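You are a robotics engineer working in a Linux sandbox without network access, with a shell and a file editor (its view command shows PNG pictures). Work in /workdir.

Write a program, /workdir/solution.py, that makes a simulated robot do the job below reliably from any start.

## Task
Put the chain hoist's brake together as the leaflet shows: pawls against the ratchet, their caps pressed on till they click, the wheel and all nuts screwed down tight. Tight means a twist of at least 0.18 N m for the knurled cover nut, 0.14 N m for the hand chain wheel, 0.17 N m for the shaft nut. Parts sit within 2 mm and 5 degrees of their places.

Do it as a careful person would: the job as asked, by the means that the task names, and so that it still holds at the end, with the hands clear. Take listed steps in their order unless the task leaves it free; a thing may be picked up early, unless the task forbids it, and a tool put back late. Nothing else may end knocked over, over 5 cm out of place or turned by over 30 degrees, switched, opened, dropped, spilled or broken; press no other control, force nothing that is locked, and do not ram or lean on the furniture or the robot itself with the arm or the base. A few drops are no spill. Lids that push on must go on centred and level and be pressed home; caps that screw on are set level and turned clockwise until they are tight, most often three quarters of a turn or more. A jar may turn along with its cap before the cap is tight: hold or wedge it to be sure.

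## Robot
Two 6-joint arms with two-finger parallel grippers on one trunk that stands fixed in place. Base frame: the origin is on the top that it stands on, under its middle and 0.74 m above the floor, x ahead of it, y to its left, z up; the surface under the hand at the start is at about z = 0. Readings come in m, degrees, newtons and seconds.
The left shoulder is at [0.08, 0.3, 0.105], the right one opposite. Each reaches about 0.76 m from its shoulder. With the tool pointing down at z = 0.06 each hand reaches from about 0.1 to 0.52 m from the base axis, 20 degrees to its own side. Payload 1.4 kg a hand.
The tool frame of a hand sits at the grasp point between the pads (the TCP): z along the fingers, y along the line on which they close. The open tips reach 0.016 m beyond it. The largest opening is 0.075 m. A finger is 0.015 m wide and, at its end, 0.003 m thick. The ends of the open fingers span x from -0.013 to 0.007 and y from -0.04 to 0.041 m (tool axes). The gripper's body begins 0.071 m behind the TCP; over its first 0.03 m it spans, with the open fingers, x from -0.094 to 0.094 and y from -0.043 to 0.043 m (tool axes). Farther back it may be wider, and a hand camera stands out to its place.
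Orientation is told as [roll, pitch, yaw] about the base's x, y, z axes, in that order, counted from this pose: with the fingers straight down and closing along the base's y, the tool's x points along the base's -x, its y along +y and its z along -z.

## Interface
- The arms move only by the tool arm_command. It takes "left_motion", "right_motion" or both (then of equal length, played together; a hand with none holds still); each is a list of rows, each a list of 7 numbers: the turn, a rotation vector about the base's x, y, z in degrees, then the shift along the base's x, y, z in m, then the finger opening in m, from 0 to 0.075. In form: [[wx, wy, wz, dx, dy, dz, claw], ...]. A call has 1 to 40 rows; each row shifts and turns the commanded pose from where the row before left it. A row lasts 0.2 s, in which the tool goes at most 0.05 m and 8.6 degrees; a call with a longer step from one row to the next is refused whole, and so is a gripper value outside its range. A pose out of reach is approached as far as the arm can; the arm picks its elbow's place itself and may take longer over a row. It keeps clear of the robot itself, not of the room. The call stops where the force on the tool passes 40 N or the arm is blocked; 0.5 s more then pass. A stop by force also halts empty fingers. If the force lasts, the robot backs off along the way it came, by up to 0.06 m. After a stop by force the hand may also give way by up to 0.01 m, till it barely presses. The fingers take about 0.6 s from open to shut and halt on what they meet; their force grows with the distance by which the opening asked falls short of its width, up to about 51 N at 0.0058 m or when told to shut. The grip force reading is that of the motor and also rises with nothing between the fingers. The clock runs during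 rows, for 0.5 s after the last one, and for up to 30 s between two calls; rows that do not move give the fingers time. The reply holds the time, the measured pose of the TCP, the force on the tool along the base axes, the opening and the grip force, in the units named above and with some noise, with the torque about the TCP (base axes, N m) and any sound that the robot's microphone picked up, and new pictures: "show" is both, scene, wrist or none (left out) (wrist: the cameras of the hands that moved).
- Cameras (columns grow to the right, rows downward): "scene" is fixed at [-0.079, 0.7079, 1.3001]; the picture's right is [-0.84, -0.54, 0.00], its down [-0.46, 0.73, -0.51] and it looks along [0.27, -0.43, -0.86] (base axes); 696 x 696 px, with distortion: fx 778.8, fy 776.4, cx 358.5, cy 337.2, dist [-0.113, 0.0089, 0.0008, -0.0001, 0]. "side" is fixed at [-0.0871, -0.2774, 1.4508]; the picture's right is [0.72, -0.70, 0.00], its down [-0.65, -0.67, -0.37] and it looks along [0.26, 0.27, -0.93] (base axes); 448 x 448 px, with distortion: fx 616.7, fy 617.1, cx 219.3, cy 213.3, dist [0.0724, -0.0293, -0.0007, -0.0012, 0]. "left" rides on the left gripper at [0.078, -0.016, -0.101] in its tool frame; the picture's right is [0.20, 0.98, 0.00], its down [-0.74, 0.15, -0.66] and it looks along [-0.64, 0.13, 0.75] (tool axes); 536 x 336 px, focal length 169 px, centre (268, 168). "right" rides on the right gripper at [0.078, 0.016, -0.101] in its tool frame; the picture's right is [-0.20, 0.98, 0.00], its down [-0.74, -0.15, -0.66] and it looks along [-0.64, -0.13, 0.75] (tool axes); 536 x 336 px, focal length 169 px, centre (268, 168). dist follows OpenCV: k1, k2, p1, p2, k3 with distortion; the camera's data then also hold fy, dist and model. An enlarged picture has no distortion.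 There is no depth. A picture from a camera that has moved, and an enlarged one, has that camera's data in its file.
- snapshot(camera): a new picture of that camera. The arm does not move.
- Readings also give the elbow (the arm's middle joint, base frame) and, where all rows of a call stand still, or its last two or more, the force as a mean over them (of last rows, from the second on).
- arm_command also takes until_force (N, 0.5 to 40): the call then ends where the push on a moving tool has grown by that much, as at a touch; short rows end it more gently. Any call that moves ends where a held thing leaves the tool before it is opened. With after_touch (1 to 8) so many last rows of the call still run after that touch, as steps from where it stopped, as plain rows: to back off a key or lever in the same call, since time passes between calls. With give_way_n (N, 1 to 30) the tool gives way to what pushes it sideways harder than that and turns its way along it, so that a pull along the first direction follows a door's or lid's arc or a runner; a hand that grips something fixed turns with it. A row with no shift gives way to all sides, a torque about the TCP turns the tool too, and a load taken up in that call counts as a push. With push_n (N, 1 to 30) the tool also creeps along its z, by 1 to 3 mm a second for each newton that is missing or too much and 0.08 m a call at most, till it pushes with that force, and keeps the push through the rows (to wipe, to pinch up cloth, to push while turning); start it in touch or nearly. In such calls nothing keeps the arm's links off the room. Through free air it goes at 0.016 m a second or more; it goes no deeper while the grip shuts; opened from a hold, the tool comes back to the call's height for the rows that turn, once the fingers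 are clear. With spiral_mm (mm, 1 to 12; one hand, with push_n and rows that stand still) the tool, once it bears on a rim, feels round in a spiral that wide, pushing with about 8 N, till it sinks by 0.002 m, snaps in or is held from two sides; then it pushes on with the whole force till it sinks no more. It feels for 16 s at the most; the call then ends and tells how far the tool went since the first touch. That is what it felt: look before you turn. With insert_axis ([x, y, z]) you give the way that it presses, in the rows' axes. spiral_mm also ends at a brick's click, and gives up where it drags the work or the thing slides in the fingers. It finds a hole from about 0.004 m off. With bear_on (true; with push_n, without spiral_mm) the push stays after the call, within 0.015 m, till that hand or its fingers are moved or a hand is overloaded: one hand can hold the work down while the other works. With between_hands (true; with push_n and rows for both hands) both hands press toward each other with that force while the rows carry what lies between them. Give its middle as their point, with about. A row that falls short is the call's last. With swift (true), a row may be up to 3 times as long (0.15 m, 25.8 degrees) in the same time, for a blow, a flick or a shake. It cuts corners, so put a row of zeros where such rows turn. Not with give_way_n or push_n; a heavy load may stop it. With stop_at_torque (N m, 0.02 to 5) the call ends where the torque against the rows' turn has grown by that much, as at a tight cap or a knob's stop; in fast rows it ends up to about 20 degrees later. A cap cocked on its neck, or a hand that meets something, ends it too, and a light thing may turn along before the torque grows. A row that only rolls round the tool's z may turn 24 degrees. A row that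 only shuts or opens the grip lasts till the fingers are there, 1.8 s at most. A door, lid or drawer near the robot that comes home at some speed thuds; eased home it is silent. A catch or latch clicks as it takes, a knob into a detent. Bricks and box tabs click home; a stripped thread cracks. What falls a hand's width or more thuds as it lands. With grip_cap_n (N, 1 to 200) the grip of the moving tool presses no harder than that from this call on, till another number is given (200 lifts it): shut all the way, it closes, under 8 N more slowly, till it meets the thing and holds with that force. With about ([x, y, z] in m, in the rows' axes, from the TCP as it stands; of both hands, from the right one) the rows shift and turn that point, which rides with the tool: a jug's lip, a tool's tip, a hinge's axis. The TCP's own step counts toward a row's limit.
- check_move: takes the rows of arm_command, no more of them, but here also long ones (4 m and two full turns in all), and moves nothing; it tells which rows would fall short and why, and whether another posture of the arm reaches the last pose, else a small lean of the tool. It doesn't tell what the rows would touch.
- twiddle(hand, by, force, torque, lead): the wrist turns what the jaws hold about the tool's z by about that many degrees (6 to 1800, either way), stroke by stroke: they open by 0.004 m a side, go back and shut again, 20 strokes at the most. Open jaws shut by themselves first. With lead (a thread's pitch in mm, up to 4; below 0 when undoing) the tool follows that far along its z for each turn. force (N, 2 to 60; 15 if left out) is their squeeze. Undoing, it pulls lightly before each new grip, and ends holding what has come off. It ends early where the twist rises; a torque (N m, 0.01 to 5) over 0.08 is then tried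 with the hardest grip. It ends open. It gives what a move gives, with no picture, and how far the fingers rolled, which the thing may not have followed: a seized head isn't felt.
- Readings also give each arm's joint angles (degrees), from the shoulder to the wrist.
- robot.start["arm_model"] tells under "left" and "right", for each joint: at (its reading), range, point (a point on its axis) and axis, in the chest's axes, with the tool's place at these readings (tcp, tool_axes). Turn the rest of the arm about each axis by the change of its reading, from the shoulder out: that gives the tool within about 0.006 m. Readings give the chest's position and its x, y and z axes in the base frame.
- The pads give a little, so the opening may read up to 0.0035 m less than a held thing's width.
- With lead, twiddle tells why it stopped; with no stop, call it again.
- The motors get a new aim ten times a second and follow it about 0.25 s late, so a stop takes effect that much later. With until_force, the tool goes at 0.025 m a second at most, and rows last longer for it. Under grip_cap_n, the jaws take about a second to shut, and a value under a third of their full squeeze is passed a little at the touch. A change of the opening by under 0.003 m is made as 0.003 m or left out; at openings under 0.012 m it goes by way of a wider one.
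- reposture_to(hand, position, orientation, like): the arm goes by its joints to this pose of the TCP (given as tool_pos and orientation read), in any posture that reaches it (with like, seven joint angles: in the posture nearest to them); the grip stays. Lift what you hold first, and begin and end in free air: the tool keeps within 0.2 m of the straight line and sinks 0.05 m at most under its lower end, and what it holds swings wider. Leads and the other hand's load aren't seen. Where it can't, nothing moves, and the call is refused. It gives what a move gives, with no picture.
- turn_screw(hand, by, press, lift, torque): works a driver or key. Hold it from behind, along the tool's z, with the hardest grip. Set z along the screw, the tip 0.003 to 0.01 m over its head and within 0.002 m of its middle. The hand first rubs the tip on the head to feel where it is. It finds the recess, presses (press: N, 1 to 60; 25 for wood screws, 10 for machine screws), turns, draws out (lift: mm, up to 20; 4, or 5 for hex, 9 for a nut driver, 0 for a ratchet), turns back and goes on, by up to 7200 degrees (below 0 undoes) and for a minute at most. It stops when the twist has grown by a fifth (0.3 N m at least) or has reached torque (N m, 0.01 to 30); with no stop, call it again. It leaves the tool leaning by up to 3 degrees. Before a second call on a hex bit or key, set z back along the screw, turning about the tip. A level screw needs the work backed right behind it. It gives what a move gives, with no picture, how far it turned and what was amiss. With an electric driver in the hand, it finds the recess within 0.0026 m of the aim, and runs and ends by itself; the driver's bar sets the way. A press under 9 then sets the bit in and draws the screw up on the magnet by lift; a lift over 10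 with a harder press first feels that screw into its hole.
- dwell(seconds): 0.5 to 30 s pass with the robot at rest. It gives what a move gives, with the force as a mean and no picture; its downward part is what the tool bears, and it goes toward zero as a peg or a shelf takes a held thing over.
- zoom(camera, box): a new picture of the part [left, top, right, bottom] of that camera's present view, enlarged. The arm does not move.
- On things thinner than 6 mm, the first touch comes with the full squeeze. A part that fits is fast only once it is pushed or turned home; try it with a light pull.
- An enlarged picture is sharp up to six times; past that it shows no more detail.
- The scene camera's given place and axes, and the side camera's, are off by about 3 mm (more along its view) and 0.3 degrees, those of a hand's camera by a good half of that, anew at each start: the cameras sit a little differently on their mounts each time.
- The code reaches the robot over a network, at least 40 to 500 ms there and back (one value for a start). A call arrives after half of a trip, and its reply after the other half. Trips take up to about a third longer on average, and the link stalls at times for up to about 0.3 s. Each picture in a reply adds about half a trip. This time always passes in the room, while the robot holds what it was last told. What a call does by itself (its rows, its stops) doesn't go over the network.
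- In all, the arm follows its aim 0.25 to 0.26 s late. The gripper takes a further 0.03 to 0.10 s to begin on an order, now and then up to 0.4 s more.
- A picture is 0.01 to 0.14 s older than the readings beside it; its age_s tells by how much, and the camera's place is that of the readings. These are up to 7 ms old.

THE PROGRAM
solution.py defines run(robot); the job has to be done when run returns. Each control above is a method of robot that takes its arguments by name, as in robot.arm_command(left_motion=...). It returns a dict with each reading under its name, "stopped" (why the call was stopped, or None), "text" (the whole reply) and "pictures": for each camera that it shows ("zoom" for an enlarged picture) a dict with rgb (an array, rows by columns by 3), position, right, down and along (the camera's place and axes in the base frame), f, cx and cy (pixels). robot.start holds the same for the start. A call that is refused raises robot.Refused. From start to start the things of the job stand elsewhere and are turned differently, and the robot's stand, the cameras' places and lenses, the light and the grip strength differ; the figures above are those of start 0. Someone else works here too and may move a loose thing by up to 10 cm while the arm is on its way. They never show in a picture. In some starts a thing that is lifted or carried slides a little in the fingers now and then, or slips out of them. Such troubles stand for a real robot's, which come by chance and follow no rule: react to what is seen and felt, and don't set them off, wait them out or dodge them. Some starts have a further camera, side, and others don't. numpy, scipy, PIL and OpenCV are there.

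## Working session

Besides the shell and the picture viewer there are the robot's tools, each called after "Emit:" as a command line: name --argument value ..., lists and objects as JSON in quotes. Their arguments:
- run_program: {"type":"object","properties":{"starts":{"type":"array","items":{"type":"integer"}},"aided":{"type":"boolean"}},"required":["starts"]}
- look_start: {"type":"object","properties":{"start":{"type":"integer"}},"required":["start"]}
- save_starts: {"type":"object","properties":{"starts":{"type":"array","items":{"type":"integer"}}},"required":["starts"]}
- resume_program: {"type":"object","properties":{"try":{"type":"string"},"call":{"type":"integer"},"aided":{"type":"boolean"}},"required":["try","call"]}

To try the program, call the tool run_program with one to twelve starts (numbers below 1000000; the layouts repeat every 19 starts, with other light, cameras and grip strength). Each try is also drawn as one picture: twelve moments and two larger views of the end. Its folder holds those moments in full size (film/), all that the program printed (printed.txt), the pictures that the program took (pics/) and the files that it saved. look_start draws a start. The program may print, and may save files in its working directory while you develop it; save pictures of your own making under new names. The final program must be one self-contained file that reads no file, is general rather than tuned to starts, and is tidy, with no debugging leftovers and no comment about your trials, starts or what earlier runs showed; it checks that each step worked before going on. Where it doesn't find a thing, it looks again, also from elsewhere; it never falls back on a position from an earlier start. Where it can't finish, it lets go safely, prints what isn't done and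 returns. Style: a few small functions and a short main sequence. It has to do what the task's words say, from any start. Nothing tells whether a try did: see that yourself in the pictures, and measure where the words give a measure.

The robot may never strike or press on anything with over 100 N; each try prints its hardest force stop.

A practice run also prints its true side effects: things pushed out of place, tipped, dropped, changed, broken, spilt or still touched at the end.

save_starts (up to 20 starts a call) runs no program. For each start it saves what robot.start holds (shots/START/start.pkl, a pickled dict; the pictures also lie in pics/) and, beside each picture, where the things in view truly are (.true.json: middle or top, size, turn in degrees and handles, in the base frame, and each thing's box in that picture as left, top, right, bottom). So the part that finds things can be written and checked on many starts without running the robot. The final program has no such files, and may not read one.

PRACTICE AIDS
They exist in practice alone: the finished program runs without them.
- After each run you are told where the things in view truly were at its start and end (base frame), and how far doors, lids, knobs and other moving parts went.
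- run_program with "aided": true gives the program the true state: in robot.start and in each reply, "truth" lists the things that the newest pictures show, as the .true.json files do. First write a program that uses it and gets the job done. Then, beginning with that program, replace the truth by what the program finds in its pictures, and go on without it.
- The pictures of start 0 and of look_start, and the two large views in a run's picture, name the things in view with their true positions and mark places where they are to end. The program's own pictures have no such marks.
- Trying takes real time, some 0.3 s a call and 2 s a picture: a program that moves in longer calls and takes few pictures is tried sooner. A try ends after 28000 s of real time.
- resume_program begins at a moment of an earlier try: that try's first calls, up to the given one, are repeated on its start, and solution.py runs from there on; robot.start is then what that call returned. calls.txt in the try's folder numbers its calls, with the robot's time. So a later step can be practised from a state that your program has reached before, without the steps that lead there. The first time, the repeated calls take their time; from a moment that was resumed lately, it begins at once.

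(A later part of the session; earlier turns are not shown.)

```bash
cd /workdir; cat src/c_vision.py src/d_arm.py
```

```text
# ---------------------------------------------------------------- fitting models to pictures

class View:
    """A picture, the pose of its camera, the solids that may stand in its way, and the tint it gives the table."""

    def __init__(self, picture, pose=None, screens=(), table=None):
        self.lens = np.array([[picture["f"], 0, picture["cx"]],
                              [0, picture.get("fy", picture["f"]), picture["cy"]], [0, 0, 1]])
        self.distortion = np.array(picture.get("dist", np.zeros(5)))
        self.rgb = cv2.undistort(picture["rgb"], self.lens, self.distortion) if "dist" in picture else picture["rgb"]
        self.pose = camera_pose(picture) if pose is None else pose
        self.screens = list(screens)
        self.image = cv2.GaussianBlur(self.rgb.astype(np.float32), (0, 0), 0.7)
        self.size = np.array(self.rgb.shape[1::-1])
        self.fields = {}
        if table is not None:
            self.table = table

    def pixels(self, points):
        seen = apply(inv(self.pose), points)
        return seen[..., :2] / seen[..., 2:].clip(1) * self.lens.diagonal()[:2] + self.lens[:2, 2] - 0.5

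    def shows(self, pixels):
        return ((pixels > 2) & (pixels < self.size - 3)).all(-1)

    def scale(self, pose):
        """Pixels per mm at a pose."""
        return self.lens[0, 0] / max((inv(self.pose) @ pose)[2, 3], 30)

    @cached_property
    def table(self):
        points = grid(10, (100, 520), (-500, 500))[:, :3, 3]
        pixels = self.pixels(points[unscreened(points, self)])
        colours = lookup(self.image, pixels[self.shows(pixels)])
        return np.median(tint_of(colours[colours.sum(1) >= np.median(colours.sum(1))]), 0)

    def resemblance(self, tint):
        """How much each pixel has a tint."""
        if tint not in self.fields:
            off = norm(tint_of(self.image) - self.table - tint, axis=2)
            self.fields[tint] = np.exp(-0.5 * (off / (0.11 + 0.17 * norm(tint))) ** 2)
        return self.fields[tint]

    def edge_field(self, blur):
        """Edge strength times the doubled direction of the gradient."""
        blur = round(max(blur, 0.5), 1)
        if blur not in self.fields:
            image = np.log(self.image + 25)
            gx, gy = (cv2.Sobel(image, cv2.CV_32F, i, 1 - i, scale=1 / 8) for i in (1, 0))
            xx, yy, xy = (gx * gx).sum(2), (gy * gy).sum(2), (gx * gy).sum(2)
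            doubled = np.dstack([xx - yy, 2 * xy]) / (xx + yy + 0.05 ** 2)[..., None]
            self.fields[blur] = cv2.GaussianBlur(doubled, (0, 0), blur)
        return self.fields[blur]


def camera_pose(picture):
    pose = shift(*1000 * np.array(picture["position"]))
    axes = np.column_stack([picture["right"], picture["down"], picture["along"]])
    pose[:3, :3] = Rotation.from_matrix(axes).as_matrix()
    return pose


def enlarge(robot, camera, whole, point, radius):
    """Zooms in on a point, given the camera's whole view."""
    focus, centre = whole.lens.diagonal()[:2], whole.lens[:2, 2]
    offset = (whole.pixels(point) - centre) / focus
    offset *= 1 + whole.distortion[0] * (offset @ offset) + whole.distortion[1] * (offset @ offset) ** 2
    half = whole.size / 2 * np.clip(2 * radius * whole.scale(shift(*point)) / whole.size[1], 1 / 6, 1)
    middle = np.clip(offset * focus + centre, half, whole.size - half)
    box = [int(round(side)) for side in (*middle - half, *middle + half)]
    return View(robot.zoom(camera=camera, box=box)["pictures"]["zoom"], whole.pose, whole.screens, whole.table)


def grid(step, xs, ys=(-660, 660)):
    return shift(*(axis.ravel() for axis in np.meshgrid(np.arange(*xs, step), np.arange(*ys, step))))


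def tint_of(colours):
    logs = np.log(colours + 8)
    return logs[..., ::2] - logs[..., 1:2]


def lookup(image, pixels):
    columns, rows = np.moveaxis(np.round(pixels).astype(int), -1, 0)
    return image[rows.clip(0, image.shape[0] - 1), columns.clip(0, image.shape[1] - 1)]


def sample(image, pixels):
    return cv2.remap(image, pixels.astype(np.float32), None, cv2.INTER_LINEAR)


def hidden(points, eye, planes):
    """Which points a convex solid, given by its planes, hides from the eye."""
    near, far = points @ planes[:, :3].T + planes[:, 3], planes[:, :3] @ eye + planes[:, 3]
    crossing = near / np.where(near == far, 1e-9, near - far)
    enter = np.where(near > 0, np.where(far > 0, np.inf, crossing), 0).max(1)
    leave = np.where((near <= 0) & (far > 0), crossing, 1).min(1)
    return enter < leave


def unscreened(points, view):
    seen = np.ones(len(points), bool)
    for planes in view.screens:
        seen &= ~hidden(points, view.pose[:3, 3], planes)
    return seen


def outline(model, pose, view):
    """Points on the edges of a model that the view can see, and their directions, in the model's frame."""
    eye = apply(inv(pose), view.pose[:3, 3])
    edges = [solid.edges(eye) for solid in model]
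    points, along = (np.vstack(column) for column in zip(*edges))
    owner = np.repeat(np.arange(len(model)), [len(e[0]) for e in edges])
    seen = unscreened(apply(pose, points), view)
    for i, solid in enumerate(model):
        if solid.opaque:
            seen &= (owner == i) | ~hidden(points, eye, solid.planes + [0, 0, 0, 0.3])
    return points[seen], along[seen]


def projected(view, poses, points, along):
    """Pixels of edge points, the edges' directions there, and pixels per mm along them."""
    pixels = view.pixels(apply(poses, points))
    direction = (view.pixels(apply(poses, points + 0.1 * along)) - pixels) * 10
    length = norm(direction, axis=-1, keepdims=True) + 1e-9
    return pixels, direction / length, length[..., 0]


def edges_across(view, pixels, direction, reach):
    """Offsets and weights of the strongest picture edges on a line across each model edge."""
    step = max(0.5, reach / 24)
    offsets = np.arange(-int(reach / step) - 2, int(reach / step) + 3) * step
    line = pixels[:, None] + (direction[:, ::-1] * [1, -1])[:, None] * offsets[:, None]
    profile = sum(sample(view.image, line + k * direction[:, None]) for k in (-1.5, 0, 1.5)) / 3
    slope = np.gradient(profile, offsets, axis=1)
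    steep, contrast = norm(slope, axis=2), norm(slope / (profile + 25), axis=2)[:, 1:-1]
    left, middle, right = steep[:, :-2], steep[:, 1:-1], steep[:, 2:]
    at = offsets[1:-1] + step * np.clip(0.5 * (left - right) / np.minimum(left - 2 * middle + right, -1e-9), -.5, .5)
    weight = ((middle >= left) & (middle > right)) * contrast ** 2 / (contrast ** 2 + 0.04 ** 2)
    weight *= np.sqrt(contrast / contrast.max(1, keepdims=True).clip(1e-6))
    best = np.argsort(-weight, 1)[:, :4]
    return np.take_along_axis(at, best, 1), np.take_along_axis(weight, best, 1)


def edge_equations(model, pose, view, tolerance):
    points, along = outline(model, pose, view)
    pixels, direction, length = projected(view, pose, points, along)
    inside = view.shows(pixels)
    if inside.sum() < 5:
        return None
    points, pixels, direction = points[inside], pixels[inside], direction[inside]
    to_camera = inv(view.pose) @ pose
    seen = apply(to_camera, points)
    zoom = view.lens[0, 0] / seen[:, 2]
    spread = max(0.6, tolerance * np.median(zoom))
    at, weight = edges_across(view, pixels, direction, 3 * spread + 1)
    normal = direction[:, ::-1] * [1, -1]
    pull = np.c_[normal, -(normal * seen[:, :2]).sum(1) / seen[:, 2]] * zoom[:, None] @ to_camera[:3, :3] / spread
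    return np.c_[np.radians(np.cross(points, pull)), pull], at / spread, weight, np.minimum(1, length[inside] / zoom)


@dataclass
class Fit:
    pose: np.ndarray
    score: float = 0.0
    certainty: np.ndarray = None


def fit(model, view, guess, spread, tolerances=(1.5, 1, 0.6, 0.4, 0.25), start=None):
    """Pulls a model's edges onto the picture's edges. The spread is that of the guess, in the model's frame."""
    found = Fit(guess if start is None else start)
    prior = np.diag(1 / np.square(spread))
    for tolerance in tolerances:
        equations = edge_equations(model, found.pose, view, tolerance)
        if not equations:
            return Fit(found.pose)
        slopes, at, weight, length = equations
        back, step = prior @ untwist(inv(guess) @ found.pose), np.zeros(6)
        for _ in range(10):
            match = weight * np.exp(-0.5 * (at - (slopes @ step)[:, None]) ** 2)
            total = match.sum(1)
            trust = length * total / (total + 0.3) / 4
            certainty = slopes.T @ (slopes * trust[:, None])
            step = np.linalg.solve(prior + certainty, slopes.T @ (trust * (match * at).sum(1) / (total + 1e-9)) - back)
        found = Fit(found.pose @ twist(step), match.max(1) @ length / (length.sum() + 3), certainty)
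    return found


def likeness(model, view, poses, blur):
    """A quick score of how well the model's outline lies on edges, for many similar poses."""
    points, along = outline(model, poses[0], view)
    if len(points) < 5:
        return np.zeros(len(poses))
    every = max(1, len(points) // 150)
    pixels, direction, _ = projected(view, poses, points[::every], along[::every])
    edge, (dx, dy) = sample(view.edge_field(blur), pixels), np.moveaxis(direction, -1, 0)
    return -(edge[..., 0] * (dx * dx - dy * dy) + edge[..., 1] * 2 * dx * dy).mean(1)


def search(model, view, guess, spread, pivot=None, count=1500):
    """The few most promising poses around a guess. They are spread about the pivot, or the guess itself."""
    pivot = guess if pivot is None else pivot
    steps = random.normal(size=(count, 6)) * spread
    steps[0] = 0
    blur = np.clip(0.25 * max(spread[3:]) * view.scale(guess), 1.5, 12)
    for narrowing in (0.3, 0.12, 0.05):
        poses = pivot @ twist(steps) @ inv(pivot) @ guess
        best = np.argsort(-likeness(model, view, poses, blur))[:30]
        steps = np.repeat(steps[best], count // 30, 0)
        steps += random.normal(size=steps.shape) * spread * narrowing
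        blur = max(1.2, 0.55 * blur)
    return poses[best[:12:3]]


def best_fit(model, view, guess, spread, pivot=None):
    spread = np.asarray(spread, float)
    loose = spread if pivot is None else [5, 5, 5, 30, 30, 30]
    starts = [guess, *search(model, view, guess, spread, pivot)]
    return max((fit(model, view, guess, loose, start=start) for start in starts), key=lambda f: f.score)


def part_fit(kind, view, guess, spread):
    """The best fit of a part near a guess. It counts less where the picture lacks the part's tint."""
    found, (points, tint) = best_fit(kind.model, view, guess, spread), kind.body
    points = apply(found.pose, points)
    pixels = view.pixels(points)
    match = lookup(view.resemblance(tint), pixels[view.shows(pixels) & unscreened(points, view)])
    found.score *= min(1, 0.45 + 2.75 * (match.sum() + 0.1) / (len(match) + 0.5))
    return found


def fallen_fit(kind, view, place, doubt, solids):
    """The best fit of a part that may lie about a place in any way: most likely flat, but else leaning."""
    fits = []
    for stance, (lean, rise, odds) in itertools.product(kind.stances, ((1, 2, 1), (12, 2 + doubt / 2, 0.9))):
        spread = np.sqrt(np.square([[lean, lean, 20], [doubt, doubt, rise]]) @ np.square(stance[:3, :3])).ravel()
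        fits.append(part_fit(kind, view, place @ stance, spread))
        fits[-1].score *= odds * plausibility(kind, view, fits[-1].pose, solids)
    return max(fits, key=lambda f: f.score)


def plausibility(kind, view, pose, solids):
    """A factor that is low for a pose in which a part would be out of sight, afloat, or inside something."""
    bounds, body = kind.bounds(pose), apply(pose, kind.body[0])
    afloat = min(bounds[:, 2].min(), clearance(bounds[None], 0, solids)[0])
    sunk = -np.median(np.minimum(body[:, 2], clearance(body[:, None], 0, solids)))
    return min(1, 0.4 + unscreened(body, view).mean()) * np.exp(-(max(0, afloat - 3, sunk - 1) / 7) ** 2)


# ---------------------------------------------------------------- one arm

OPEN = 75
STIFFNESS = 3
BACKLASH = np.array([.16, .07, .07, .06, .08, .04])
TIP = np.array([7, 0, 16])
PAD = np.vstack([np.linspace((7, 0, -4), TIP), np.linspace(TIP, (-5, 0, 16)), np.linspace((-5, 0, 16), (-22, 0, -4))])
FINGER = np.array([(6, 15, 3), (-6, 15, 3), (6, -12, 7.6), (-29, -12, 5),
                   (7, -62, 27), (-72, -62, 20), (7, -82, 27), (-72, -82, 20)])


def hand_solids(width):
    """Corners of the two fingers and of their rail, in the tool's frame."""
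    fingers = [[(x, s * (width / 2 + y), z) for x, z, thickness in FINGER for y in (0, thickness)] for s in (1, -1)]
    rail = list(itertools.product((-96, 10), (-46, 46), (-63, -100)))
    return [np.array(corners, float) for corners in (*fingers, rail)]


class Arm:
    """Takes and gives true poses. The errors of joints, foot, camera mount and sag are learnt from pictures."""

    def __init__(self, robot, side):
        self.robot, self.side = robot, side
        self.outward = 1 if side == "left" else -1
        self.foot = shift(60, 300 * self.outward)
        self.errors = np.r_[np.zeros(6), 0, -0.8, 0, 0, 0, -1.5, np.zeros(6), 0.25, 0.3, 0]
        self.doubt = np.diag(np.square([1, .7, .7, 4, 3, 4, .4, .4, .1, 15, 10, 3,
                                        .2, .2, .2, 1.5, 1.5, 1.5, .4, .4, .3]))
        self.motors, self.lag, self.heard, self.caution = None, np.zeros(6), "", 0
        self.note(robot.start)
        self.command, self.opening = self.reading, OPEN
        self.picture = robot.start["pictures"][side]
        self.mount, self.table = inv(self.reading) @ camera_pose(self.picture), View(self.picture).table

    @property
    def neighbour(self):
        """The room that the other arm takes up when it is parked."""
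        return Prism(rectangle(50, 200, 62, -485 * self.outward), 0, 420)

    def note(self, reply):
        rotation = Rotation.from_euler("xyz", reply[self.side + "_orientation"], degrees=True).as_rotvec(degrees=True)
        self.reading = twist([*rotation, *1000 * np.array(reply[self.side + "_tool_pos"])]) @ DOWN
        self.take_up(solve(inv(self.foot) @ self.reading))
        self.width = 1000 * reply[self.side + "_width"]
        self.squeeze, self.reply = reply[self.side + "_finger_force"], reply
        self.heard += "".join(line for line in reply["text"].splitlines() if "heard" in line)

    def take_up(self, motors):
        """Keeps track of how the links trail their motors within the backlash."""
        if self.motors is not None:
            self.lag = np.clip(self.lag - (motors - self.motors), -BACKLASH, BACKLASH)
        self.motors = motors

    @staticmethod
    def slack(joints, errors):
        """By how much the joints stand off their readings."""
        upper, fore, hand = np.radians(np.moveaxis(np.cumsum(joints[..., 1:4], -1), -1, 0))
        at_wrist = np.sin(hand)
        at_elbow = np.sin(fore) + 0.3 * at_wrist
        loads = np.stack([at_elbow + 1.2 * np.sin(upper), at_elbow, at_wrist], -1)
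        return errors[:6] + np.insert(loads * errors[18:], [0, 3, 3], 0, -1)

    def frames(self, motors, errors=None):
        errors = self.errors if errors is None else errors
        foot = self.foot @ twist(errors[6:12])
        return [foot @ frame for frame in chain(motors + self.slack(motors, errors))]

    def motors_for(self, tool):
        joints = solve(inv(self.foot @ twist(self.errors[6:12])) @ tool)
        return joints - self.slack(joints - self.slack(joints, self.errors), self.errors)

    @property
    def tool(self):
        return self.frames(self.motors + self.lag)[-1]

    def camera(self, errors=None):
        errors = self.errors if errors is None else errors
        return self.frames(self.motors + self.lag, errors)[-1] @ twist(errors[12:18]) @ self.mount

    def learn(self, view, found, truth, spread):
        """Corrects the errors from the sighting of a thing whose pose is known to within the spread."""
        seen, errors = inv(view.pose) @ found.pose, self.errors
        self.doubt[9:12, 9:12] += 0.3 ** 2 * np.eye(3)
        noise = inv(found.certainty + 1e-4 * np.eye(6)) + np.diag(np.square(spread))
        for _ in range(3):
            trials = errors + np.vstack([np.zeros(len(errors)), 0.01 * np.eye(len(errors))])
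            misses = np.array([untwist(inv(self.camera(trial) @ seen) @ truth) for trial in trials])
            slopes = (misses[1:] - misses[0]).T / 0.01
            gain = self.doubt @ slopes.T @ inv(slopes @ self.doubt @ slopes.T + noise)
            errors = self.errors - gain @ (misses[0] + slopes @ (self.errors - errors))
        self.errors, self.doubt = errors, self.doubt - gain @ slopes @ self.doubt

    def find_fingers(self):
        """Corrects the camera's mount from where it sees the fingertips."""
        view = self.look(apply(self.tool, np.array([0, 0, 3.0])), 38)
        view.screens = []
        found = best_fit(finger_outlines(self.width), view, self.tool, [.15, .15, .15, 2, 2, 2])
        if found.score > 0.5:
            self.mount = inv(found.pose) @ self.tool @ self.mount
            self.doubt[15:18, 15:18] = 0.3 ** 2 * np.eye(3)
        return found.score > 0.5

    def screens(self):
        return [ConvexHull(apply(self.tool, corners)).equations - [0, 0, 0, 1.5] for corners in hand_solids(self.width)]

    def bulk(self):
        """Rough screens for the whole arm."""
        joints = [frame[:3, 3] for frame in self.frames(self.motors)[:4]] + [apply(self.tool, np.array([-44, 0, -90.0]))]
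        cube = np.array(list(itertools.product((-36, 36), repeat=3)))
        return [ConvexHull(np.vstack([a + cube, b + cube])).equations for a, b in zip(joints, joints[1:])] + self.screens()

    def look(self, point, radius):
        """An enlarged picture of what lies around a point."""
        whole = View(self.picture, self.camera(), self.screens(), self.table)
        return enlarge(self.robot, self.side, whole, point, radius)

    def aim(self):
        """The true pose that the present command stands for."""
        return self.frames(solve(inv(self.foot) @ self.command))[-1]

    def can_reach(self, poses, margin=1):
        return leeway(self.motors_for(poses)) > margin

    def is_allowed(self, pose):
        step = difference(self.command, self.foot @ chain(self.motors_for(pose))[-1]) / 6
        reply = self.robot.check_move(**{self.side + "_motion": [[*step[:3], *step[3:] / 1000, 0.03]] * 6})
        return "no clear posture" not in reply["text"]

    def run(self, path, pace=35, swing=7.5, opening=None, **options):
        """Moves along a path of joint readings, by at most pace mm and swing degrees a row."""
        path = np.vstack([solve(inv(self.foot) @ self.command), path])
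        tools = chain(path)[-1]
        steps = difference(tools[:-1], tools[1:])
        time = np.cumsum([0, *np.maximum(norm(steps[:, :3], axis=1) / swing, norm(steps[:, 3:], axis=1) / pace)])
        ticks = np.linspace(0, time[-1], int(time[-1]) + 2)
        tools = self.foot @ chain(np.column_stack([np.interp(ticks, time, joint) for joint in path.T]))[-1]
        self.command = tools[-1]
        if np.ptp(path, axis=0).max() > 10:
            self.take_up(path[int(0.85 * (len(path) - 1))])
        free = self.play(difference(tools[:-1], tools[1:]), opening, **options)
        if norm(difference(self.command, self.reading)[3:]) > 18 + 0.05 * norm(steps[:, 3:], axis=1).sum():
            self.command, self.caution = self.reading, min(12, self.caution + 6)
            raise Trouble(f"the {self.side} arm is kept from its way")
        return free

    def play(self, steps, opening=None, **options):
        """Sends rows of turns and shifts, and tells whether they ran to their end."""
        self.opening = self.opening if opening is None else float(np.clip(opening, 0, OPEN))
        rows = [[*step[:3], *step[3:] / 1000, self.opening / 1000] for step in steps]
        for first in range(0, len(rows), 40):
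            self.note(self.robot.arm_command(**{self.side + "_motion": rows[first:first + 40]}, **options))
            if self.reply["stopped"]:
                self.command = self.reading
                return False
        return True

    def follow(self, poses, **options):
        motors = self.motors_for(poses)
        if leeway(motors).min() < -1.5:
            raise Trouble(f"the {self.side} arm cannot reach there")
        return self.run(motors, **options)

    def move(self, pose, **options):
        """Moves the tool along a straight line."""
        start = self.aim()
        step = difference(start, pose)
        return self.follow(np.array([moved(start, step * t) for t in np.linspace(0, 1, 9)[1:]]), **options)

    def highest(self, pose, rise):
        """The pose raised by as much of the rise as the arm can manage."""
        poses = shift(z=np.linspace(0, rise, 21)) @ pose
        return poses[max(0, np.argmin([*self.can_reach(poses), False]) - 1)]

    def jaws(self, opening, **options):
        self.play(np.zeros((1, 6)), opening, **options)

    def bear_down(self, force, seconds=0.6, **options):
        rows = np.zeros((round(seconds / 0.2), 6))
        self.play(rows, push_n=force, insert_axis=[0, 0, -1], **options)
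        self.command = shift(z=0 if self.reply["stopped"] else -force / STIFFNESS) @ self.reading

    def trim(self, gain):
        """Makes later moves take up the error that is left against the present aim."""
        self.command = moved(self.command, gain * difference(self.aim(), self.tool))

    def settle(self, pose, within=0.8):
        """Comes down to a pose in free air, each time by the same way, so that friction and backlash repeat."""
        for run_up in (1, 1.6, 2.2, 2.8):
            motors, above = self.motors_for(np.array([pose, self.highest(pose, 8)]))
            self.run(above + run_up * np.sign(above - motors) * [.5, .5, 0, 0, .7, .7], pace=12)
            self.run(motors, pace=4)
            error = norm(difference(pose, self.tool)[3:])
            self.trim(0.7 if error > 1.5 else 0.5)
            if error < within:
                return
        if error > 6:
            raise Trouble(f"the {self.side} arm does not get to where it is sent")
```

```bash
cd /workdir; cat src/e_plan.py src/e_seek.py
```

```text
# ---------------------------------------------------------------- planning

TILTS = np.r_[-40:1:10, 5:46:5]
MARGIN = 6
FEET = (300, -300)
ROBOT = [rod(50, 0, 60, -5), rod(22, 0, 900, -55), *(rod(40, 0, 160, 60, y) for y in FEET)]
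KEEP_OUT = [rod(48, 0, 93, -8), rod(42, 0, 900, -62), *(rod(52, 0, 160, 60, y) for y in FEET),
            *(Prism(hull(rectangle(33, 117, 60, y), rectangle(44, 90, 60, y)), 0, 62) for y in FEET)]


def finger_balls():
    """Balls (x, y, z, radius) that fill one finger whose pad lies at y = 0."""
    balls = []
    for z in (13.5, 10, 6, 2, -3, -8, -14, -21, -28, -36, -45, -55, -66, -77):
        front = np.interp(-z, [-15, 62, 63], [-6, -72, -72])
        radius = np.interp(-z, [-15, 12, 62], [1.5, 3.8, 13])
        count = int((6 - front - 2 * radius) / (1.5 * radius + 1.5)) + 2
        balls += [(x, radius, z, radius) for x in np.linspace(front + radius, 6.5 - radius, count)]
    return np.array(balls)


def body_balls():
    rail = [(x, y, -86, 14) for x in np.linspace(-82, -2, 5) for y in np.linspace(-33, 33, 4)]
    guides = [(x, y, -70, 9) for x in (-88, -76) for y in (-36, -18, 0, 18, 36)]
    motor = [(-44, 0, z, 36) for z in (-125, -150, -175)]
    bracket = [(x, 0, -128 + (x + 12) * 0.15, 16) for x in np.linspace(-12, 70, 6)]
    return np.array(rail + guides + motor + bracket + [(88, y, -111, 20) for y in (-14, 14)], float)


FINGER_BALLS, BODY_BALLS = finger_balls(), body_balls()
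FOREARM_BALLS = np.linspace([0, 0, 30], [FOREARM[0], 0, FOREARM[1]], 6)
WRIST_BALLS = np.array([(0, 0, -WRIST / 2), (0, 0, -WRIST), (35, 0, -WRIST)])


def hand_balls(opening):
    finger = FINGER_BALLS + [0, opening / 2, 0, 0]
    return np.vstack([finger, finger * [1, -1, 1, 1], BODY_BALLS])


def load_balls(kind, grasp):
    """Balls along the lower edges of a held part, in the tool's frame."""
    points = np.vstack([np.insert(s.rim[::3], 2, s.bottom + 2, 1) for s in kind.room])
    return np.insert(apply(inv(grasp), np.vstack([points, [0, 0, 2]])), 3, 2, 1)


def clearance(centres, radii, solids, enough=30):
    """The least gap between the solids and a set of balls, for each of many such sets."""
    points, radii = centres.reshape(-1, 3), np.broadcast_to(radii, centres.shape[:-1]).ravel()
    gaps = np.full(len(points), float(enough))
    low, (x, y) = points[:, 2] - radii - enough, points[:, :2].T.copy()
    for solid in solids:
        near = np.flatnonzero((low < solid.top) & (np.abs(x - solid.middle[0]) < solid.radius + enough + radii))
        near = near[np.abs(y[near] - solid.middle[1]) < solid.radius + enough + radii[near]]
        gaps[near] = np.minimum(gaps[near], solid.distance(points[near]) - radii[near])
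    return gaps.reshape(centres.shape[:-1]).min(-1)


def link_balls(frames):
    return np.concatenate([apply(frames[1], FOREARM_BALLS), apply(frames[2], WRIST_BALLS)], 1)


def self_clearance(arm, motors, balls):
    """By how much the arm stays out of the room that the robot keeps round itself, going by its readings."""
    frames = [arm.foot @ frame for frame in chain(motors)]
    centres = apply(frames[-1], balls[:, :3])
    off_upper_arm = apply(inv(frames[0]), centres)
    off_upper_arm[..., 2] -= off_upper_arm[..., 2].clip(-60, UPPER_ARM)
    return np.min([(norm(off_upper_arm, axis=-1) - balls[:, 3] - 36).min(-1), clearance(centres, balls[:, 3], KEEP_OUT, 40),
                   clearance(link_balls(frames), 40, KEEP_OUT[:2], 40)], 0)


def grasp_poses(kind):
    """The tool's poses in the part's frame, by tilt and side, with the pads centred on the part at its grip level."""
    hands = turn("y", -TILTS) @ DOWN
    x, _, z = np.moveaxis(apply(hands, PAD), -1, 0)
    touching = np.where(z < z.min(1, keepdims=True) + kind.level - kind.tips, x, np.nan)
    hands = shift(-(np.nanmin(touching, 1) + np.nanmax(touching, 1)) / 2, 0, kind.tips - z.min(1)) @ hands
    return turn("z", kind.yaws) @ shift(kind.offsets) @ hands[:, None]


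def awkwardness(arm, tools, rise, opening, solids):
    """A cost for going straight down from rise above to each tool pose; infinite where that cannot be done."""
    motors = arm.motors_for(tools)
    room = np.minimum(leeway(motors), leeway(arm.motors_for(shift(z=rise) @ tools)))
    cost, reached = np.full(room.shape, np.inf), room > 2
    if reached.any():
        balls = hand_balls(opening)
        centres = apply(tools[reached], balls[:, :3])
        gap = clearance(centres, balls[:, 3] + (balls[:, 2] < -5) * 1.5, [*solids, arm.neighbour], 10)
        heights = centres[..., 2] - balls[:, 3]
        gap = np.minimum(gap, heights[:, balls[:, 2] < -50].min(1) - 4) * (heights.min(1) > -0.5)
        body = self_clearance(arm, motors[reached], balls) + 8
        strain = 8 / room[reached] + np.abs(motors[reached, 4:]).sum(1) / 200 + (35 - body).clip(0) / 10
        strain += (90 - motors[reached, 2]).clip(0) / 50
        cost[reached] = np.where(np.minimum(gap, body) > 0, 4 / (gap.clip(0) + 1) + strain, np.inf)
    return cost


def picking(arm, kind, pose, solids):
    """The cost of each grasp of a lying part. The fingertips may touch what it lies on."""
    tools = shift(z=max(0, 2.5 - kind.tips)) @ pose @ grasp_poses(kind)
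    costs = awkwardness(arm, tools, 30, min(OPEN, kind.width + 2 * MARGIN), solids)
    return costs + np.square((TILTS[:, None] - 22) / 15) + (TILTS[:, None] > 40) + np.abs(kind.offsets) / 5


@dataclass
class Carry:
    """An arm with a part, the tool's pose in the part's frame, the pose in which the part is let go, how far the
    hand can turn it there, and how far the fingers are apart if they only pull it."""
    cost: float
    arm: Arm
    part: Part
    grasp: np.ndarray
    goal: np.ndarray
    sweep: int = 0
    opening: float = 0

    @property
    def pose(self):
        return self.arm.tool @ inv(self.grasp)

    @property
    def height(self):
        return self.pose[2, 3] - self.goal[2, 3]

    @property
    def yaw(self):
        return yaw_of(inv(self.goal) @ self.pose)

    @property
    def held(self):
        return -4 < self.arm.width - self.part.kind.width < 3.5 and self.arm.opening == 0 and self.arm.squeeze > 10

    def tool(self, height, yaw=0):
        """The tool's pose with the part above its goal and turned."""
        return shift(z=height) @ self.goal @ turn("z", yaw) @ self.grasp


def best_first(ways):
    return sorted((way for way in ways if np.isfinite(way.cost)), key=lambda way: way.cost)


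def carries(arms, part, solids, goal, rise=30, sweeps=(0,)):
    """The ways to take a part to a goal in one grip, best first.

    The part comes down on the goal from rise above it, and can there be turned clockwise by one of the sweeps.
    """
    kind = part.kind
    grasps = grasp_poses(kind)
    goals = goal @ turn("z", np.arange(0, 360, kind.period or 10))
    ends = shift(z=max(0, 0.5 - kind.tips)) @ goals[:, None, None] @ (grasps if kind.period else grasps[:, :1])
    opening, found = kind.width + (3 if any(sweeps) else 1) * MARGIN, []
    for arm in arms:
        taking, landing = picking(arm, kind, part.pose, solids), awkwardness(arm, ends, rise, opening, solids)
        turning = awkwardness(arm, ends, 20, opening, solids) if any(sweeps) else landing
        for sweep in sweeps:
            placing = np.max([landing, *(np.roll(turning, k, 0) for k in range(sweep // 10 + 1))], 0)
            costs = taking + placing.min(0) + (sweeps[0] - sweep) / 10
            for tilt, yaw in np.argwhere(np.isfinite(costs)):
                like = yaw if kind.period else 0
                end = goals[placing[:, tilt, like].argmin()] @ turn("z", kind.yaws[like] - kind.yaws[yaw])
                found.append(Carry(costs[tilt, yaw], arm, part, grasps[tilt, yaw], end, sweep))
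    return best_first(found)


def free_spots(kind, solids, near, count):
    """Poses on the table with room round a part, most of them near a given pose."""
    spots = shift(*random.uniform((200, -420), (480, 420), (600, 2)).T) @ turn("z", random.uniform(0, 360, 600))
    spots = spots[clearance(apply(spots, kind.footprint), 0, solids, 40) > 35]
    return spots[np.argsort(norm(spots[:, :2, 3] - near[:2, 3], axis=1) * random.random(len(spots)))[:count]]


def relays(arms, part, solids, goal, rise, sweeps):
    """Carries to free places on the table from which the goal is easy to reach, best first."""
    found = []
    for spot in free_spots(part.kind, solids, goal, 80):
        for onward in carries(arms, Part(part.kind, spot), solids, goal, rise, sweeps)[:1]:
            for carry in carries(arms, part, solids, spot):
                carry.cost += onward.cost + norm(spot[:3, 3] - part.pose[:3, 3]) / 300
                found.append(carry)
    return best_first(found)


def landing(arm, kind, grasp, spots, solids):
    """The cost and the pose for letting a part go over one of the spots, as low and as upright as may be."""
    drops, ends = np.array([[1], [10], [20]]), turn("y", np.arange(-70, 56, 5)) @ DOWN @ inv(grasp)
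    ends = ends[lean_of(ends).argsort()[:8]]
    goals = spots[:, None, None] @ shift(z=drops - kind.lowest(ends)) @ ends
    falls_back = lean_of(ends) > (105 if kind.height > 10 else 82)
    costs = awkwardness(arm, goals @ grasp, 25, kind.width + MARGIN, solids)
    costs += lean_of(ends) / 3 + 15 * falls_back + drops / 5
    return costs.min(), goals.reshape(-1, 4, 4)[costs.argmin()]


def turnovers(arms, part, solids):
    """Ways to grip a part that leans or lies on its side or back and to let it go more upright, best first."""
    kind, place, found = part.kind, part.kind.place(part.pose), []
    if lean_of(part.pose) < 10:
        return found
    x, y, z = (part.pose @ turn("z", kind.yaws if kind.period else np.arange(0, 360, 10)))[:, :3, 1].T
    middle = (inv(place) @ part.pose @ shift(z=kind.height / 2))[2, 3]
    yaws = np.unique(np.degrees(np.arctan2(-x, y))[np.abs(z) < np.abs(z).min() + 0.15].round(-1))
    tools = place @ grasp_poses(replace(kind, yaws=yaws, level=middle + 2, tips=max(1, middle - 5), offsets=0))
    spots = free_spots(kind, solids, place, 30)
    for arm in arms:
        taking = awkwardness(arm, tools, 30, min(OPEN, kind.width + 2 * MARGIN), solids)
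        for tilt, yaw in [(t, k) for t, row in enumerate(taking) for k in row.argsort()[:2] if np.isfinite(row[k])]:
            grasp = inv(part.pose) @ tools[tilt, yaw]
            cost, goal = landing(arm, kind, grasp, spots, solids)
            found.append(Carry(taking[tilt, yaw] + cost, arm, part, grasp, goal))
    return best_first(found)


def viewpoints(arms, middle, radius, solids):
    """Arms and tool poses for a close look from a new side at what lies round a point, clearest first."""
    tools = shift(*middle) @ turn("z", np.arange(0, 360, 20)[:, None, None]) @ turn("y", [[-5], [-20], [-35]]) @ DOWN
    tools, found = (shift(z=np.array([55, 90, 140])) @ tools).reshape(-1, 4, 4), []
    ring = np.insert(circle(radius, *middle[:2], corners=12), 2, middle[2], 1)
    screens = [solid.planes for solid in solids if solid.top > middle[2]]
    for arm in arms:
        former = arm.camera()[:3, 3]
        for cost, tool in zip(awkwardness(arm, shift(z=-15) @ tools, 15, OPEN, solids), tools):
            if np.isfinite(cost):
                eye = (tool @ arm.mount)[:3, 3]
                covered = np.any([hidden(ring, eye, planes) for planes in screens], 0).mean()
                cost += 10 * covered + norm(eye - middle) / 40 + max(0, 110 - norm(eye - former)) / 15
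                found.append((cost + 1.5 * random.random(), arm, tool))
    return [view[1:] for view in sorted(found, key=lambda view: view[0])]


def pulls(arms, part, solids):
    """Ways to pull a part to where it can be gripped, with the fingertips behind it or in its hole, best first."""
    kind, place, found = part.kind, part.kind.place(part.pose), []
    points = kind.bounds(part.pose)
    points[:, 2] = points[:, 2].clip(place[2, 3] + 3)
    room = min(8, clearance(points[None], 0, solids)[0] - 1)
    hands = (turn("x", [[0], [-25], [25]]) @ turn("y", np.arange(-40, 1, 10))).reshape(-1, 4, 4)
    hands = shift(z=min(7, kind.height / 2)) @ hands @ DOWN @ shift(*-TIP)
    for yaw, length in itertools.product(range(0, 360, 15), (60, 100)):
        ways = turn("z", yaw) @ shift(-np.linspace(length / 4, length, 4)) @ turn("z", -yaw)
        if clearance(apply(ways, points), 0, solids).min() < room:
            continue
        ahead, aside, _ = apply(inv(place @ turn("z", yaw)), points).T
        behind = ahead[np.abs(aside) < kind.width / 4 + 5].max() + np.array([[8], [16], [24]])
        hooks = [(place @ turn("z", yaw) @ shift(behind) @ hands, kind.width / 2, solids + part.solids())]
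        if kind.hole > 10:
            inside = shift(*(part.pose - place)[:3, 3]) @ place @ turn("z", np.arange(0, 360, 30)[:, None])
            hooks.append((inside @ shift(-3) @ hands, 0, solids))
        onward = min(picking(arm, kind, ways[-2] @ levelled(part.pose), solids).min() for arm in arms)
        for arm, (tools, opening, near) in itertools.product(arms, hooks):
            tools = tools.reshape(-1, 4, 4)
            costs = awkwardness(arm, tools, 30, opening, near) + awkwardness(arm, ways[-1] @ tools, 30, opening, solids)
            found.append(Carry(onward + costs.min(), arm, part, inv(part.pose) @ tools[costs.argmin()],
                               ways[-1] @ part.pose, opening=opening))
    return best_first(found)


def path_gaps(arm, path, balls, solids):
    frames = arm.frames(path)
    centres = apply(frames[-1], balls[:, :3])
    return np.min([clearance(centres, balls[:, 3], solids), clearance(link_balls(frames), 52, solids),
                   (centres[..., 2] - balls[:, 3]).min(1) - 20, self_clearance(arm, path, balls) + 5 - arm.caution], 0)


def plan_path(arm, goal, balls, solids, laden):
    """Joint readings that lead to the goal by a short way with room to spare. A load is kept low."""
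    ends, solids, room = np.array([arm.motors, goal]), [*solids, arm.neighbour], 18 if laden else 28
    end_gaps = path_gaps(arm, ends, balls, solids)

    def rated(knots):
        corners = [ends[0], *np.clip(knots, LOWEST + 2, HIGHEST - 2), ends[1]]
        legs = [np.linspace(a, b, int(np.abs(b - a).max() / 2.5) + 2)[1:] for a, b in zip(corners, corners[1:])]
        path = np.vstack([ends[:1], *legs])
        tools = chain(path)[-1]
        steps = norm(np.diff(tools[:, :3, 3], axis=0), axis=1) + 3 * norm(np.diff(path, axis=0), axis=1)
        travelled = np.cumsum(steps)
        wanted = np.minimum(end_gaps[0] - 1 + 0.25 * travelled, end_gaps[1] - 1 + 0.25 * (travelled[-1] - travelled))
        lack = (wanted.clip(None, room) - path_gaps(arm, path[1:], balls, solids)).clip(0)
        return steps @ (1 + tools[1:, 2, 3] / (100 if laden else 400) + lack * (1 if laden else 0.5)) + 30 * lack.max(), lack.max(), knots, path[1:]

    straight = ends[0] + np.outer([0.15, 0.5, 0.85], ends[1] - ends[0])
    best = rated(straight)
    for attempt in range(400):
        if best[1] < 1 and (attempt > 250 if laden else attempt == 0 or attempt > 70):
            break
        if attempt < 6:
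            knots = straight - [0, 7 * (attempt + 1), 0, 0, 0, 0]
        else:
            knots = best[2] + random.normal(size=(3, 6)) * random.choice([2, 5, 5 + attempt / 15]) * (random.random((3, 6)) < 0.4)
        best = min(best, rated(knots), key=lambda rating: rating[0])
    if best[1] > 10:
        raise Trouble(f"there is no free path for the {arm.side} arm")
    return best[3]


# ---------------------------------------------------------------- seeking things in a whole picture

class Overview:
    """A camera's whole picture. Things are first sought in it by colour, then checked in enlargements."""

    def __init__(self, robot, camera, picture, pose, screens):
        self.robot, self.camera, self.view = robot, camera, View(picture, pose)
        pixels = np.stack(np.meshgrid(*(np.arange(2, n, 4) for n in self.view.size)), -1)
        rays = np.insert((pixels - self.view.lens[:2, 2]) / self.view.lens.diagonal()[:2], 2, 1, -1)
        rays = rays.reshape(-1, 3) @ self.view.pose[:3, :3].T
        self.ground = self.view.pose[:3, 3] + rays * self.view.pose[2, 3] / (-rays[:, 2:]).clip(0.1)
        self.open = np.zeros(pixels.shape[:2], bool)
        self.open[1:-1, 1:-1] = True
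        self.cover(screens)

    def cover(self, screens):
        for planes in screens:
            self.open[self.open] = ~hidden(self.ground[self.open.ravel()], self.view.pose[:3, 3], planes)
        self.view.screens += screens

    def changes(self, earlier, kind, places):
        """The places at which a part could lie that was not in an earlier picture, or was covered in it."""
        ratio = np.log((self.view.image + 25) / (earlier.view.image + 25))
        changed = np.abs(ratio - np.median(ratio, (0, 1))).max(2) > 0.1
        pixels = self.view.pixels(apply(places, kind.body[0]))
        return places[(lookup(changed, pixels) | ~lookup(earlier.open, pixels / 4 - 0.5)).mean(1) > 0.4]

    def colour(self, model, view, poses):
        """How much the model's faces have their tints, and its surroundings have not, for many poses."""
        scores = []
        for solid in model:
            if solid.tint:
                image, middle = view.resemblance(solid.tint), solid.face.mean(0)
                away = solid.face - middle
                around = middle + away * (1.5 + 6 / norm(away, axis=1, keepdims=True)) - [0, 0, min(middle[2], 13) / 2]
                inner, outer = apply(poses, solid.face), apply(poses, around)
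                seen = lookup(self.open, self.view.pixels(inner) / 4 - 0.5)
                scores.append((seen * lookup(image, view.pixels(inner))).sum(1) / (0.7 * seen.sum(1) + 0.3 * len(away))
                              - 0.6 * lookup(image, view.pixels(outer)).mean(1))
        return np.mean(scores, 0)

    def candidates(self, kind, places):
        """Poses at which a thing looks likely, best first."""
        poses, scores, corner = [], [], np.array([(0, 0, 0), (kind.radius * (kind.radius > 60), 0, 0)])
        for yaw in kind.turns:
            turned = places @ turn("z", yaw)
            colour = self.colour(kind.model, self.view, turned)
            best = np.argsort(-colour)[:len(turned) // 40 + 1]
            poses.append(turned[best])
            scores.append(0.7 * colour[best] + likeness(kind.model, self.view, turned[best], 1.5))
        poses, scores = np.concatenate(poses), np.concatenate(scores)
        while scores.max() > 0.15:
            pose = poses[scores.argmax()]
            yield pose
            scores[norm(apply(poses, corner) - apply(pose, corner), axis=2).max(1) < 12 + kind.radius / 4] = 0

    def find(self, kind, places, among=None):
        """The best fit of a thing that stands near one of the places, or has fallen there among these solids."""
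        best, step = Fit(None), spacing(kind) + 1
        spread = [.1, .1, np.diff(kind.turns).min() / 1.5 if kind.radius > 60 else 120, step, step, .5]
        middle = np.mean([solid.face.mean(0) for solid in kind.model if solid.tint], 0)
        for pose in itertools.islice(self.candidates(kind, places), 5 if len(places) else 0):
            view = enlarge(self.robot, self.camera, self.view, apply(pose, middle), 1.2 * kind.radius + 10)
            if among:
                found = fallen_fit(kind, view, pose, step, among)
            else:
                found = best_fit(kind.model, view, pose, spread)
                found.pose = shift(z=-found.pose[2, 3]) @ levelled(found.pose)
                found.score *= np.clip(0.4 + 2 * self.colour(kind.model, view, found.pose[None])[0], 0.3, 1)
            trace("found", None, view, kind.model, found, pose, kind.name, self.camera)
            best = max(best, found, key=lambda f: f.score)
            if best.score > sure(kind):
                break
        return best


def spacing(kind):
    return np.clip(kind.radius / 8, 3, 10)


def sure(kind):
    """The score from which a thing counts as found. Small things have more look-alikes."""
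    return np.interp(kind.radius, [15, 130], [0.55, 0.33])
```

```bash
cd /workdir; cat src/f_bench.py src/g_survey.py
```

```text
# ---------------------------------------------------------------- the bench and what the robot knows of it

class Bench:
    def __init__(self, robot):
        self.robot = robot
        self.arms = [Arm(robot, side) for side in ("left", "right")]
        self.parts, self.bad_grips, self.cameras, self.first_views = [], [], {}, {}
        self.busy, self.carry = list(self.arms), None

    def all_of(self, kind):
        return [part for part in self.parts if part.kind is kind and not part.fitted]

    @property
    def hoist(self):
        return self.all_of(HOIST)[0].pose

    @property
    def clicked(self):
        return any(sound in arm.heard for arm in self.arms for sound in ("snap", "click"))

    def solids(self, without=None):
        return ROBOT + [solid for part in self.parts if part is not without for solid in part.solids()]

    def make_way(self, arm=None):
        """Parks all arms but this one."""
        for other in [other for other in self.busy if other is not arm]:
            parked = shift(90, 640 * other.outward, 140) @ turn("z", 85 * other.outward) @ turn("y", -12) @ DOWN
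            self.drive(other, parked, OPEN)
            self.busy.remove(other)

    def travel(self, arm, tool, opening=None):
        self.make_way(arm)
        self.busy = [arm]
        self.drive(arm, tool, opening)

    def drive(self, arm, tool, opening):
        """Takes the tool to a pose round all that is known."""
        balls = hand_balls(arm.width if opening is None else max(arm.width, opening))
        held = self.carry.part if self.carry and self.carry.arm is arm and self.carry.held else None
        if held:
            balls = np.vstack([balls, load_balls(held.kind, self.carry.grasp)])
        path = plan_path(arm, arm.motors_for(tool), balls, self.solids(held), held is not None)
        if not arm.run(path, opening=opening):
            raise Trouble(f"the {arm.side} arm was stopped on its way: {arm.reply['stopped']}")
        arm.command = arm.reading

    def first_allowed(self, options):
        """The first of the carries whose grip has not failed before and is clear of the robot itself, or None."""
        for carry in options:
            tool = carry.part.pose @ carry.grasp
            if not any(arm is carry.arm and norm(difference(bad, tool)) < 12 for arm, bad in self.bad_grips):
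                self.make_way(carry.arm)
                if carry.arm.is_allowed(shift(*-10 * tool[:2, 3] / norm(tool[:2, 3])) @ tool):
                    return carry
                self.bad_grips.append((carry.arm, tool))
        return None

    def gauge(self, arm, doubt=0.0, screens=()):
        """Corrects the arm's errors from a picture of the hoist. The parts on it have play, so they only guide."""
        middle = self.hoist @ shift(z=PLATE + 35)
        view = arm.look(middle[:3, 3], 85 + 60 * doubt)
        view.screens += screens
        fitted = [part for part in self.parts if part.fitted]
        frame = [solid.placed(inv(middle) @ self.hoist) for solid in MECHANISM]
        model = frame + [solid.placed(inv(middle) @ part.pose) for part in fitted for solid in part.kind.model]
        if doubt:
            found = best_fit(model, view, middle, doubt * np.array([3, 3, 3, 10, 10, 10]), pivot=arm.tool)
        else:
            found = fit(model, view, middle, [1, 1, 1, 3, 3, 3])
        trace("gauge", arm, view, model, found, middle)
        if found.score < 0.3:
            return False
        view.screens += [planes for part in fitted for planes in part.screens(0.8)]
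        exact = fit(frame, view, found.pose, [.1, .1, .1, .8, .8, .3], (0.6, 0.4, 0.25))
        trace("exact", arm, view, frame, exact, found.pose)
        found.pose = exact.pose
        arm.learn(view, found, middle, [.1, .1, .1, .15, .15, .15])
        return True

    def calibrate(self, arm):
        """Looks at the hoist from three sides."""
        x, y, _ = self.hoist[:3, 3] - arm.foot[:3, 3]
        doubt = 1
        for side, tilt, height, back in ((0, 30, 230, 90), (40, 22, 210, 70), (-40, 22, 210, 70)):
            tools = (self.hoist @ turn("z", np.degrees(np.arctan2(y, x)) - yaw_of(self.hoist) + side)
                     @ shift(-back - np.arange(0, 200, 10), 0, height) @ turn("y", -tilt) @ DOWN)
            for tool in tools[arm.can_reach(tools)][:1]:
                self.travel(arm, tool, OPEN)
                if self.gauge(arm, doubt):
                    doubt = 0.25
        if doubt == 1:
            raise Trouble(f"the {arm.side} hand's camera does not recognise the hoist")

    def approach(self, part, pose):
        """Takes a hand to where its camera has a free view of a part in a pose, and gives its arm, or None."""
        middle = apply(pose, np.array([0, 0, part.kind.height / 2]))
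        solids = [*self.solids(part), rod(part.kind.radius, 0, middle[2], *middle[:2])]
        for arm, tool in viewpoints(self.arms, middle, min(part.kind.radius, 30), solids)[:1]:
            self.travel(arm, tool, OPEN)
            return arm
        return None

    def close_view(self, arm, part, guess, doubt):
        view = arm.look(apply(guess, np.array([0, 0, part.kind.height / 2])), 0.8 * part.kind.radius + 6 + 2.2 * doubt)
        view.screens += [s.planes + [0, 0, 0, 0.3] for s in self.solids(part) if s.top > part.kind.lowest(guess) + 1]
        return view

    def examine(self, arm, part, guess, spread):
        """Fits a part's model to a close picture of where it is thought to be."""
        view = self.close_view(arm, part, guess, max(spread[3:]))
        found = part_fit(part.kind, view, guess, spread)
        trace("held" if arm.opening == 0 else "sight", arm, view, part.kind.model, found, guess)
        return view, found

    def inspect(self, part):
        """Looks at a part that has gone astray from one side after another, till two looks agree on how it lies."""
        kind, axes = part.kind, []
        for doubt in (10, 5, 5, 5):
            if not (arm := self.approach(part, part.pose)):
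                return False
            view = self.close_view(arm, part, part.pose, doubt + 2)
            found = fallen_fit(kind, view, kind.place(part.pose), doubt, self.solids(part))
            trace("inspect", arm, view, kind.model, found, part.pose, float(lean_of(found.pose)))
            if found.score < 0.4:
                return False
            part.pose = shift(z=max(0, -kind.lowest(found.pose))) @ found.pose
            axes.append(apply(part.pose, np.array([(0, 0, -10), (0, 0, 20)])))
            if any(norm(axis - axes[-1], axis=1).max() < 6 for axis in axes[:-1]):
                return True
        return False

    def sight(self, arm, part, doubt):
        """Finds a lying part near where it is thought to be. From one on a known level, the hand learns its height."""
        lean = 3 if part.astray else 0.5
        view, found = self.examine(arm, part, part.pose, [lean, lean, 1 + doubt, doubt, doubt, min(doubt, 2)])
        if found.score < 0.4:
            raise Trouble(f"the {part.kind.name} is not where it was")
        pose = found.pose
        if not part.astray:
            arm.learn(view, found, shift(z=part.pose[2, 3] - pose[2, 3]) @ levelled(pose), [.5, .5, 1e3, 1e3, 1e3, .3])
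            pose, eye = arm.camera() @ inv(view.pose) @ pose, arm.camera()[:3, 3]
            pose = shift(*(part.pose[2, 3] - pose[2, 3]) / (pose[2, 3] - eye[2]) * (pose[:3, 3] - eye)) @ levelled(pose)
        part.pose = turned_like(pose, part.pose) if part.kind.round else pose

    def measure_grasp(self, carry):
        """Measures how the part lies in the hand, and tells whether it was seen there."""
        for spread in ([3, 3, 5, 2, 2, 2], [12, 12, 12, 4, 4, 4]):
            found = self.examine(carry.arm, carry.part, carry.pose, spread)[1]
            if found.score > 0.4:
                pose = turned_like(found.pose, carry.pose) if carry.part.kind.round else found.pose
                carry.grasp = inv(pose) @ carry.arm.tool
                return True
        return False

    def check_grasp(self, carry):
        if not (carry.held and self.measure_grasp(carry)):
            raise Trouble(f"the {carry.part.kind.name} is not well in the hand")

    def find_on_pin(self, carry, height, spread, arm=None):
        """Looks for a part that has been let go over its seat, with this arm as it stands or else from a new side.
        Gives the part's pose counted from the seat, or None."""
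        part, goal = carry.part, carry.goal
        part.pose = turned_like(goal @ shift(z=height), part.pose)
        if not (arm := arm or self.approach(part, part.pose)):
            return None
        self.gauge(arm, screens=part.screens(1))
        found = self.examine(arm, part, part.pose, spread)[1]
        offset = inv(goal) @ found.pose
        trace(f"SEAT {found.score:.2f} {untwist(offset)}")
        if found.score < 0.4 or offset[2, 3] < -1.8 or norm(offset[:2, 3]) > 6:
            return None
        part.pose = goal @ shift(z=max(0, offset[2, 3])) @ turn("z", yaw_of(offset))
        return offset


def trace(*details):
    pass


# ---------------------------------------------------------------- finding things

def overview_from(bench, camera, pose):
    picture = bench.robot.snapshot(camera=camera)["pictures"][camera]
    screens = [solid.planes for solid in ROBOT] + [planes for arm in bench.arms for planes in arm.bulk()]
    return Overview(bench.robot, camera, picture, pose, screens)


def fixed_overviews(bench):
    """Whole pictures of the fixed cameras, whose places are corrected by where they see the hoist."""
    for camera in ("scene", "side"):
        if camera in bench.robot.start["pictures"]:
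            overview = overview_from(bench, camera, bench.cameras.get(camera))
            if camera not in bench.cameras and bench.all_of(HOIST):
                found, view = overview.find(HOIST, bench.hoist @ grid(10, (-20, 21), (-20, 21))), overview.view
                if found.score > sure(HOIST):
                    view.pose = bench.cameras[camera] = shift(*(bench.hoist - found.pose)[:3, 3]) @ view.pose
            yield overview


def overviews(bench):
    """Whole pictures: of the fixed cameras with the arms as they are and parked, then of the hands from ever more
    places."""
    if bench.busy:
        yield from fixed_overviews(bench)
        bench.make_way()
    yield from fixed_overviews(bench)
    for swings in ((-60, 0), (-100, -30, 30)):
        for arm in bench.arms:
            for swing in swings:
                bench.travel(arm, arm.frames(np.array([swing * arm.outward, -25, 90, 84, 0, 0]))[-1], 0)
                yield overview_from(bench, arm.side, arm.camera())
            yield from fixed_overviews(bench)


def places(kind, taken):
    """Where a thing may stand on the table, if not at the places that are taken."""
    spots = grid(spacing(kind), (100, 760) if isinstance(kind, Fixture) else (-50, 680))
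    for other in taken:
        spots = spots[norm(spots[:, :2, 3] - other.pose[:2, 3], axis=1) > (16 if other.kind is kind else 8)]
    return spots


def covers(parts):
    return [planes for part in parts for planes in part.screens(3)]


def seek(bench, kinds):
    """Looks from one place after another till things of these kinds are found. The best guesses fill the gaps."""
    missing, guesses = list(kinds), {}
    for overview in overviews(bench):
        overview.cover(covers(bench.parts))
        for kind in list(missing):
            found = overview.find(kind, places(kind, bench.all_of(kind)))
            if found.score > sure(kind):
                missing.remove(kind)
                new = [Part(kind, found.pose)] + [Part(k, found.pose @ pose) for k, pose in ON_REST if kind is REST]
                bench.parts += new
                overview.cover(covers(new))
            elif found.score > 0.6 * sure(kind):
                guesses.setdefault(kind, []).append(found)
        if not missing:
            return
    for kind in set(missing) - {REST}:
        unclaimed = [guess for guess in guesses.get(kind, [])
                     if all(norm(guess.pose[:2, 3] - part.pose[:2, 3]) > kind.radius for part in bench.parts)]
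        if unclaimed:
            bench.parts.append(Part(kind, max(unclaimed, key=lambda guess: guess.score).pose))


def find_again(bench, part):
    """Looks for a part that has gone astray, ever farther from where it was, and also on top of other things."""
    kind, last = part.kind, part.pose[:2, 3]
    bench.carry, mistaken = None, []
    bench.make_way()
    bench.parts.remove(part)
    for reach, overview in zip(itertools.count(120, 60), overviews(bench)):
        spots = places(kind, mistaken + [other for other in bench.parts if isinstance(other.kind, Kind)])
        spots = spots[norm(spots[:, :2, 3] - last, axis=1) < reach]
        for solid in bench.solids()[len(ROBOT):]:
            if solid.radius > 20 and solid.top < PLATE + 25:
                spots[solid.distance(spots[:, :3, 3]) < 0, 2, 3] = solid.top
        if overview.camera in bench.first_views:
            spots = overview.changes(bench.first_views[overview.camera], kind, spots)
        if reach < 250:
            overview.cover(covers(other for other in bench.parts if isinstance(other.kind, Kind)))
        found = overview.find(kind, spots, bench.solids())
        if found.score > 0.65 * sure(kind):
            part = Part(kind, found.pose, astray=True)
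            bench.parts.append(part)
            if bench.inspect(part):
                return
            mistaken.append(bench.parts.pop())
    raise Trouble(f"the {kind.name} is nowhere to be seen")


def survey(bench):
    """Finds the fixtures, gauges both arms against the hoist, and finds the loose parts."""
    bench.parts = []
    for arm in bench.arms:
        arm.find_fingers()
    seek(bench, [HOIST, LEAFLET, REST])
    if not bench.all_of(HOIST):
        raise Trouble("the hoist is nowhere to be seen")
    for arm in bench.arms:
        bench.calibrate(arm)
    bench.make_way()
    seek(bench, ON_TABLE)
    bench.make_way()
    for overview in fixed_overviews(bench):
        overview.cover(covers(part for part in bench.parts if isinstance(part.kind, Kind)))
        bench.first_views[overview.camera] = overview
    trace("SURVEYED", None, None, bench)
```

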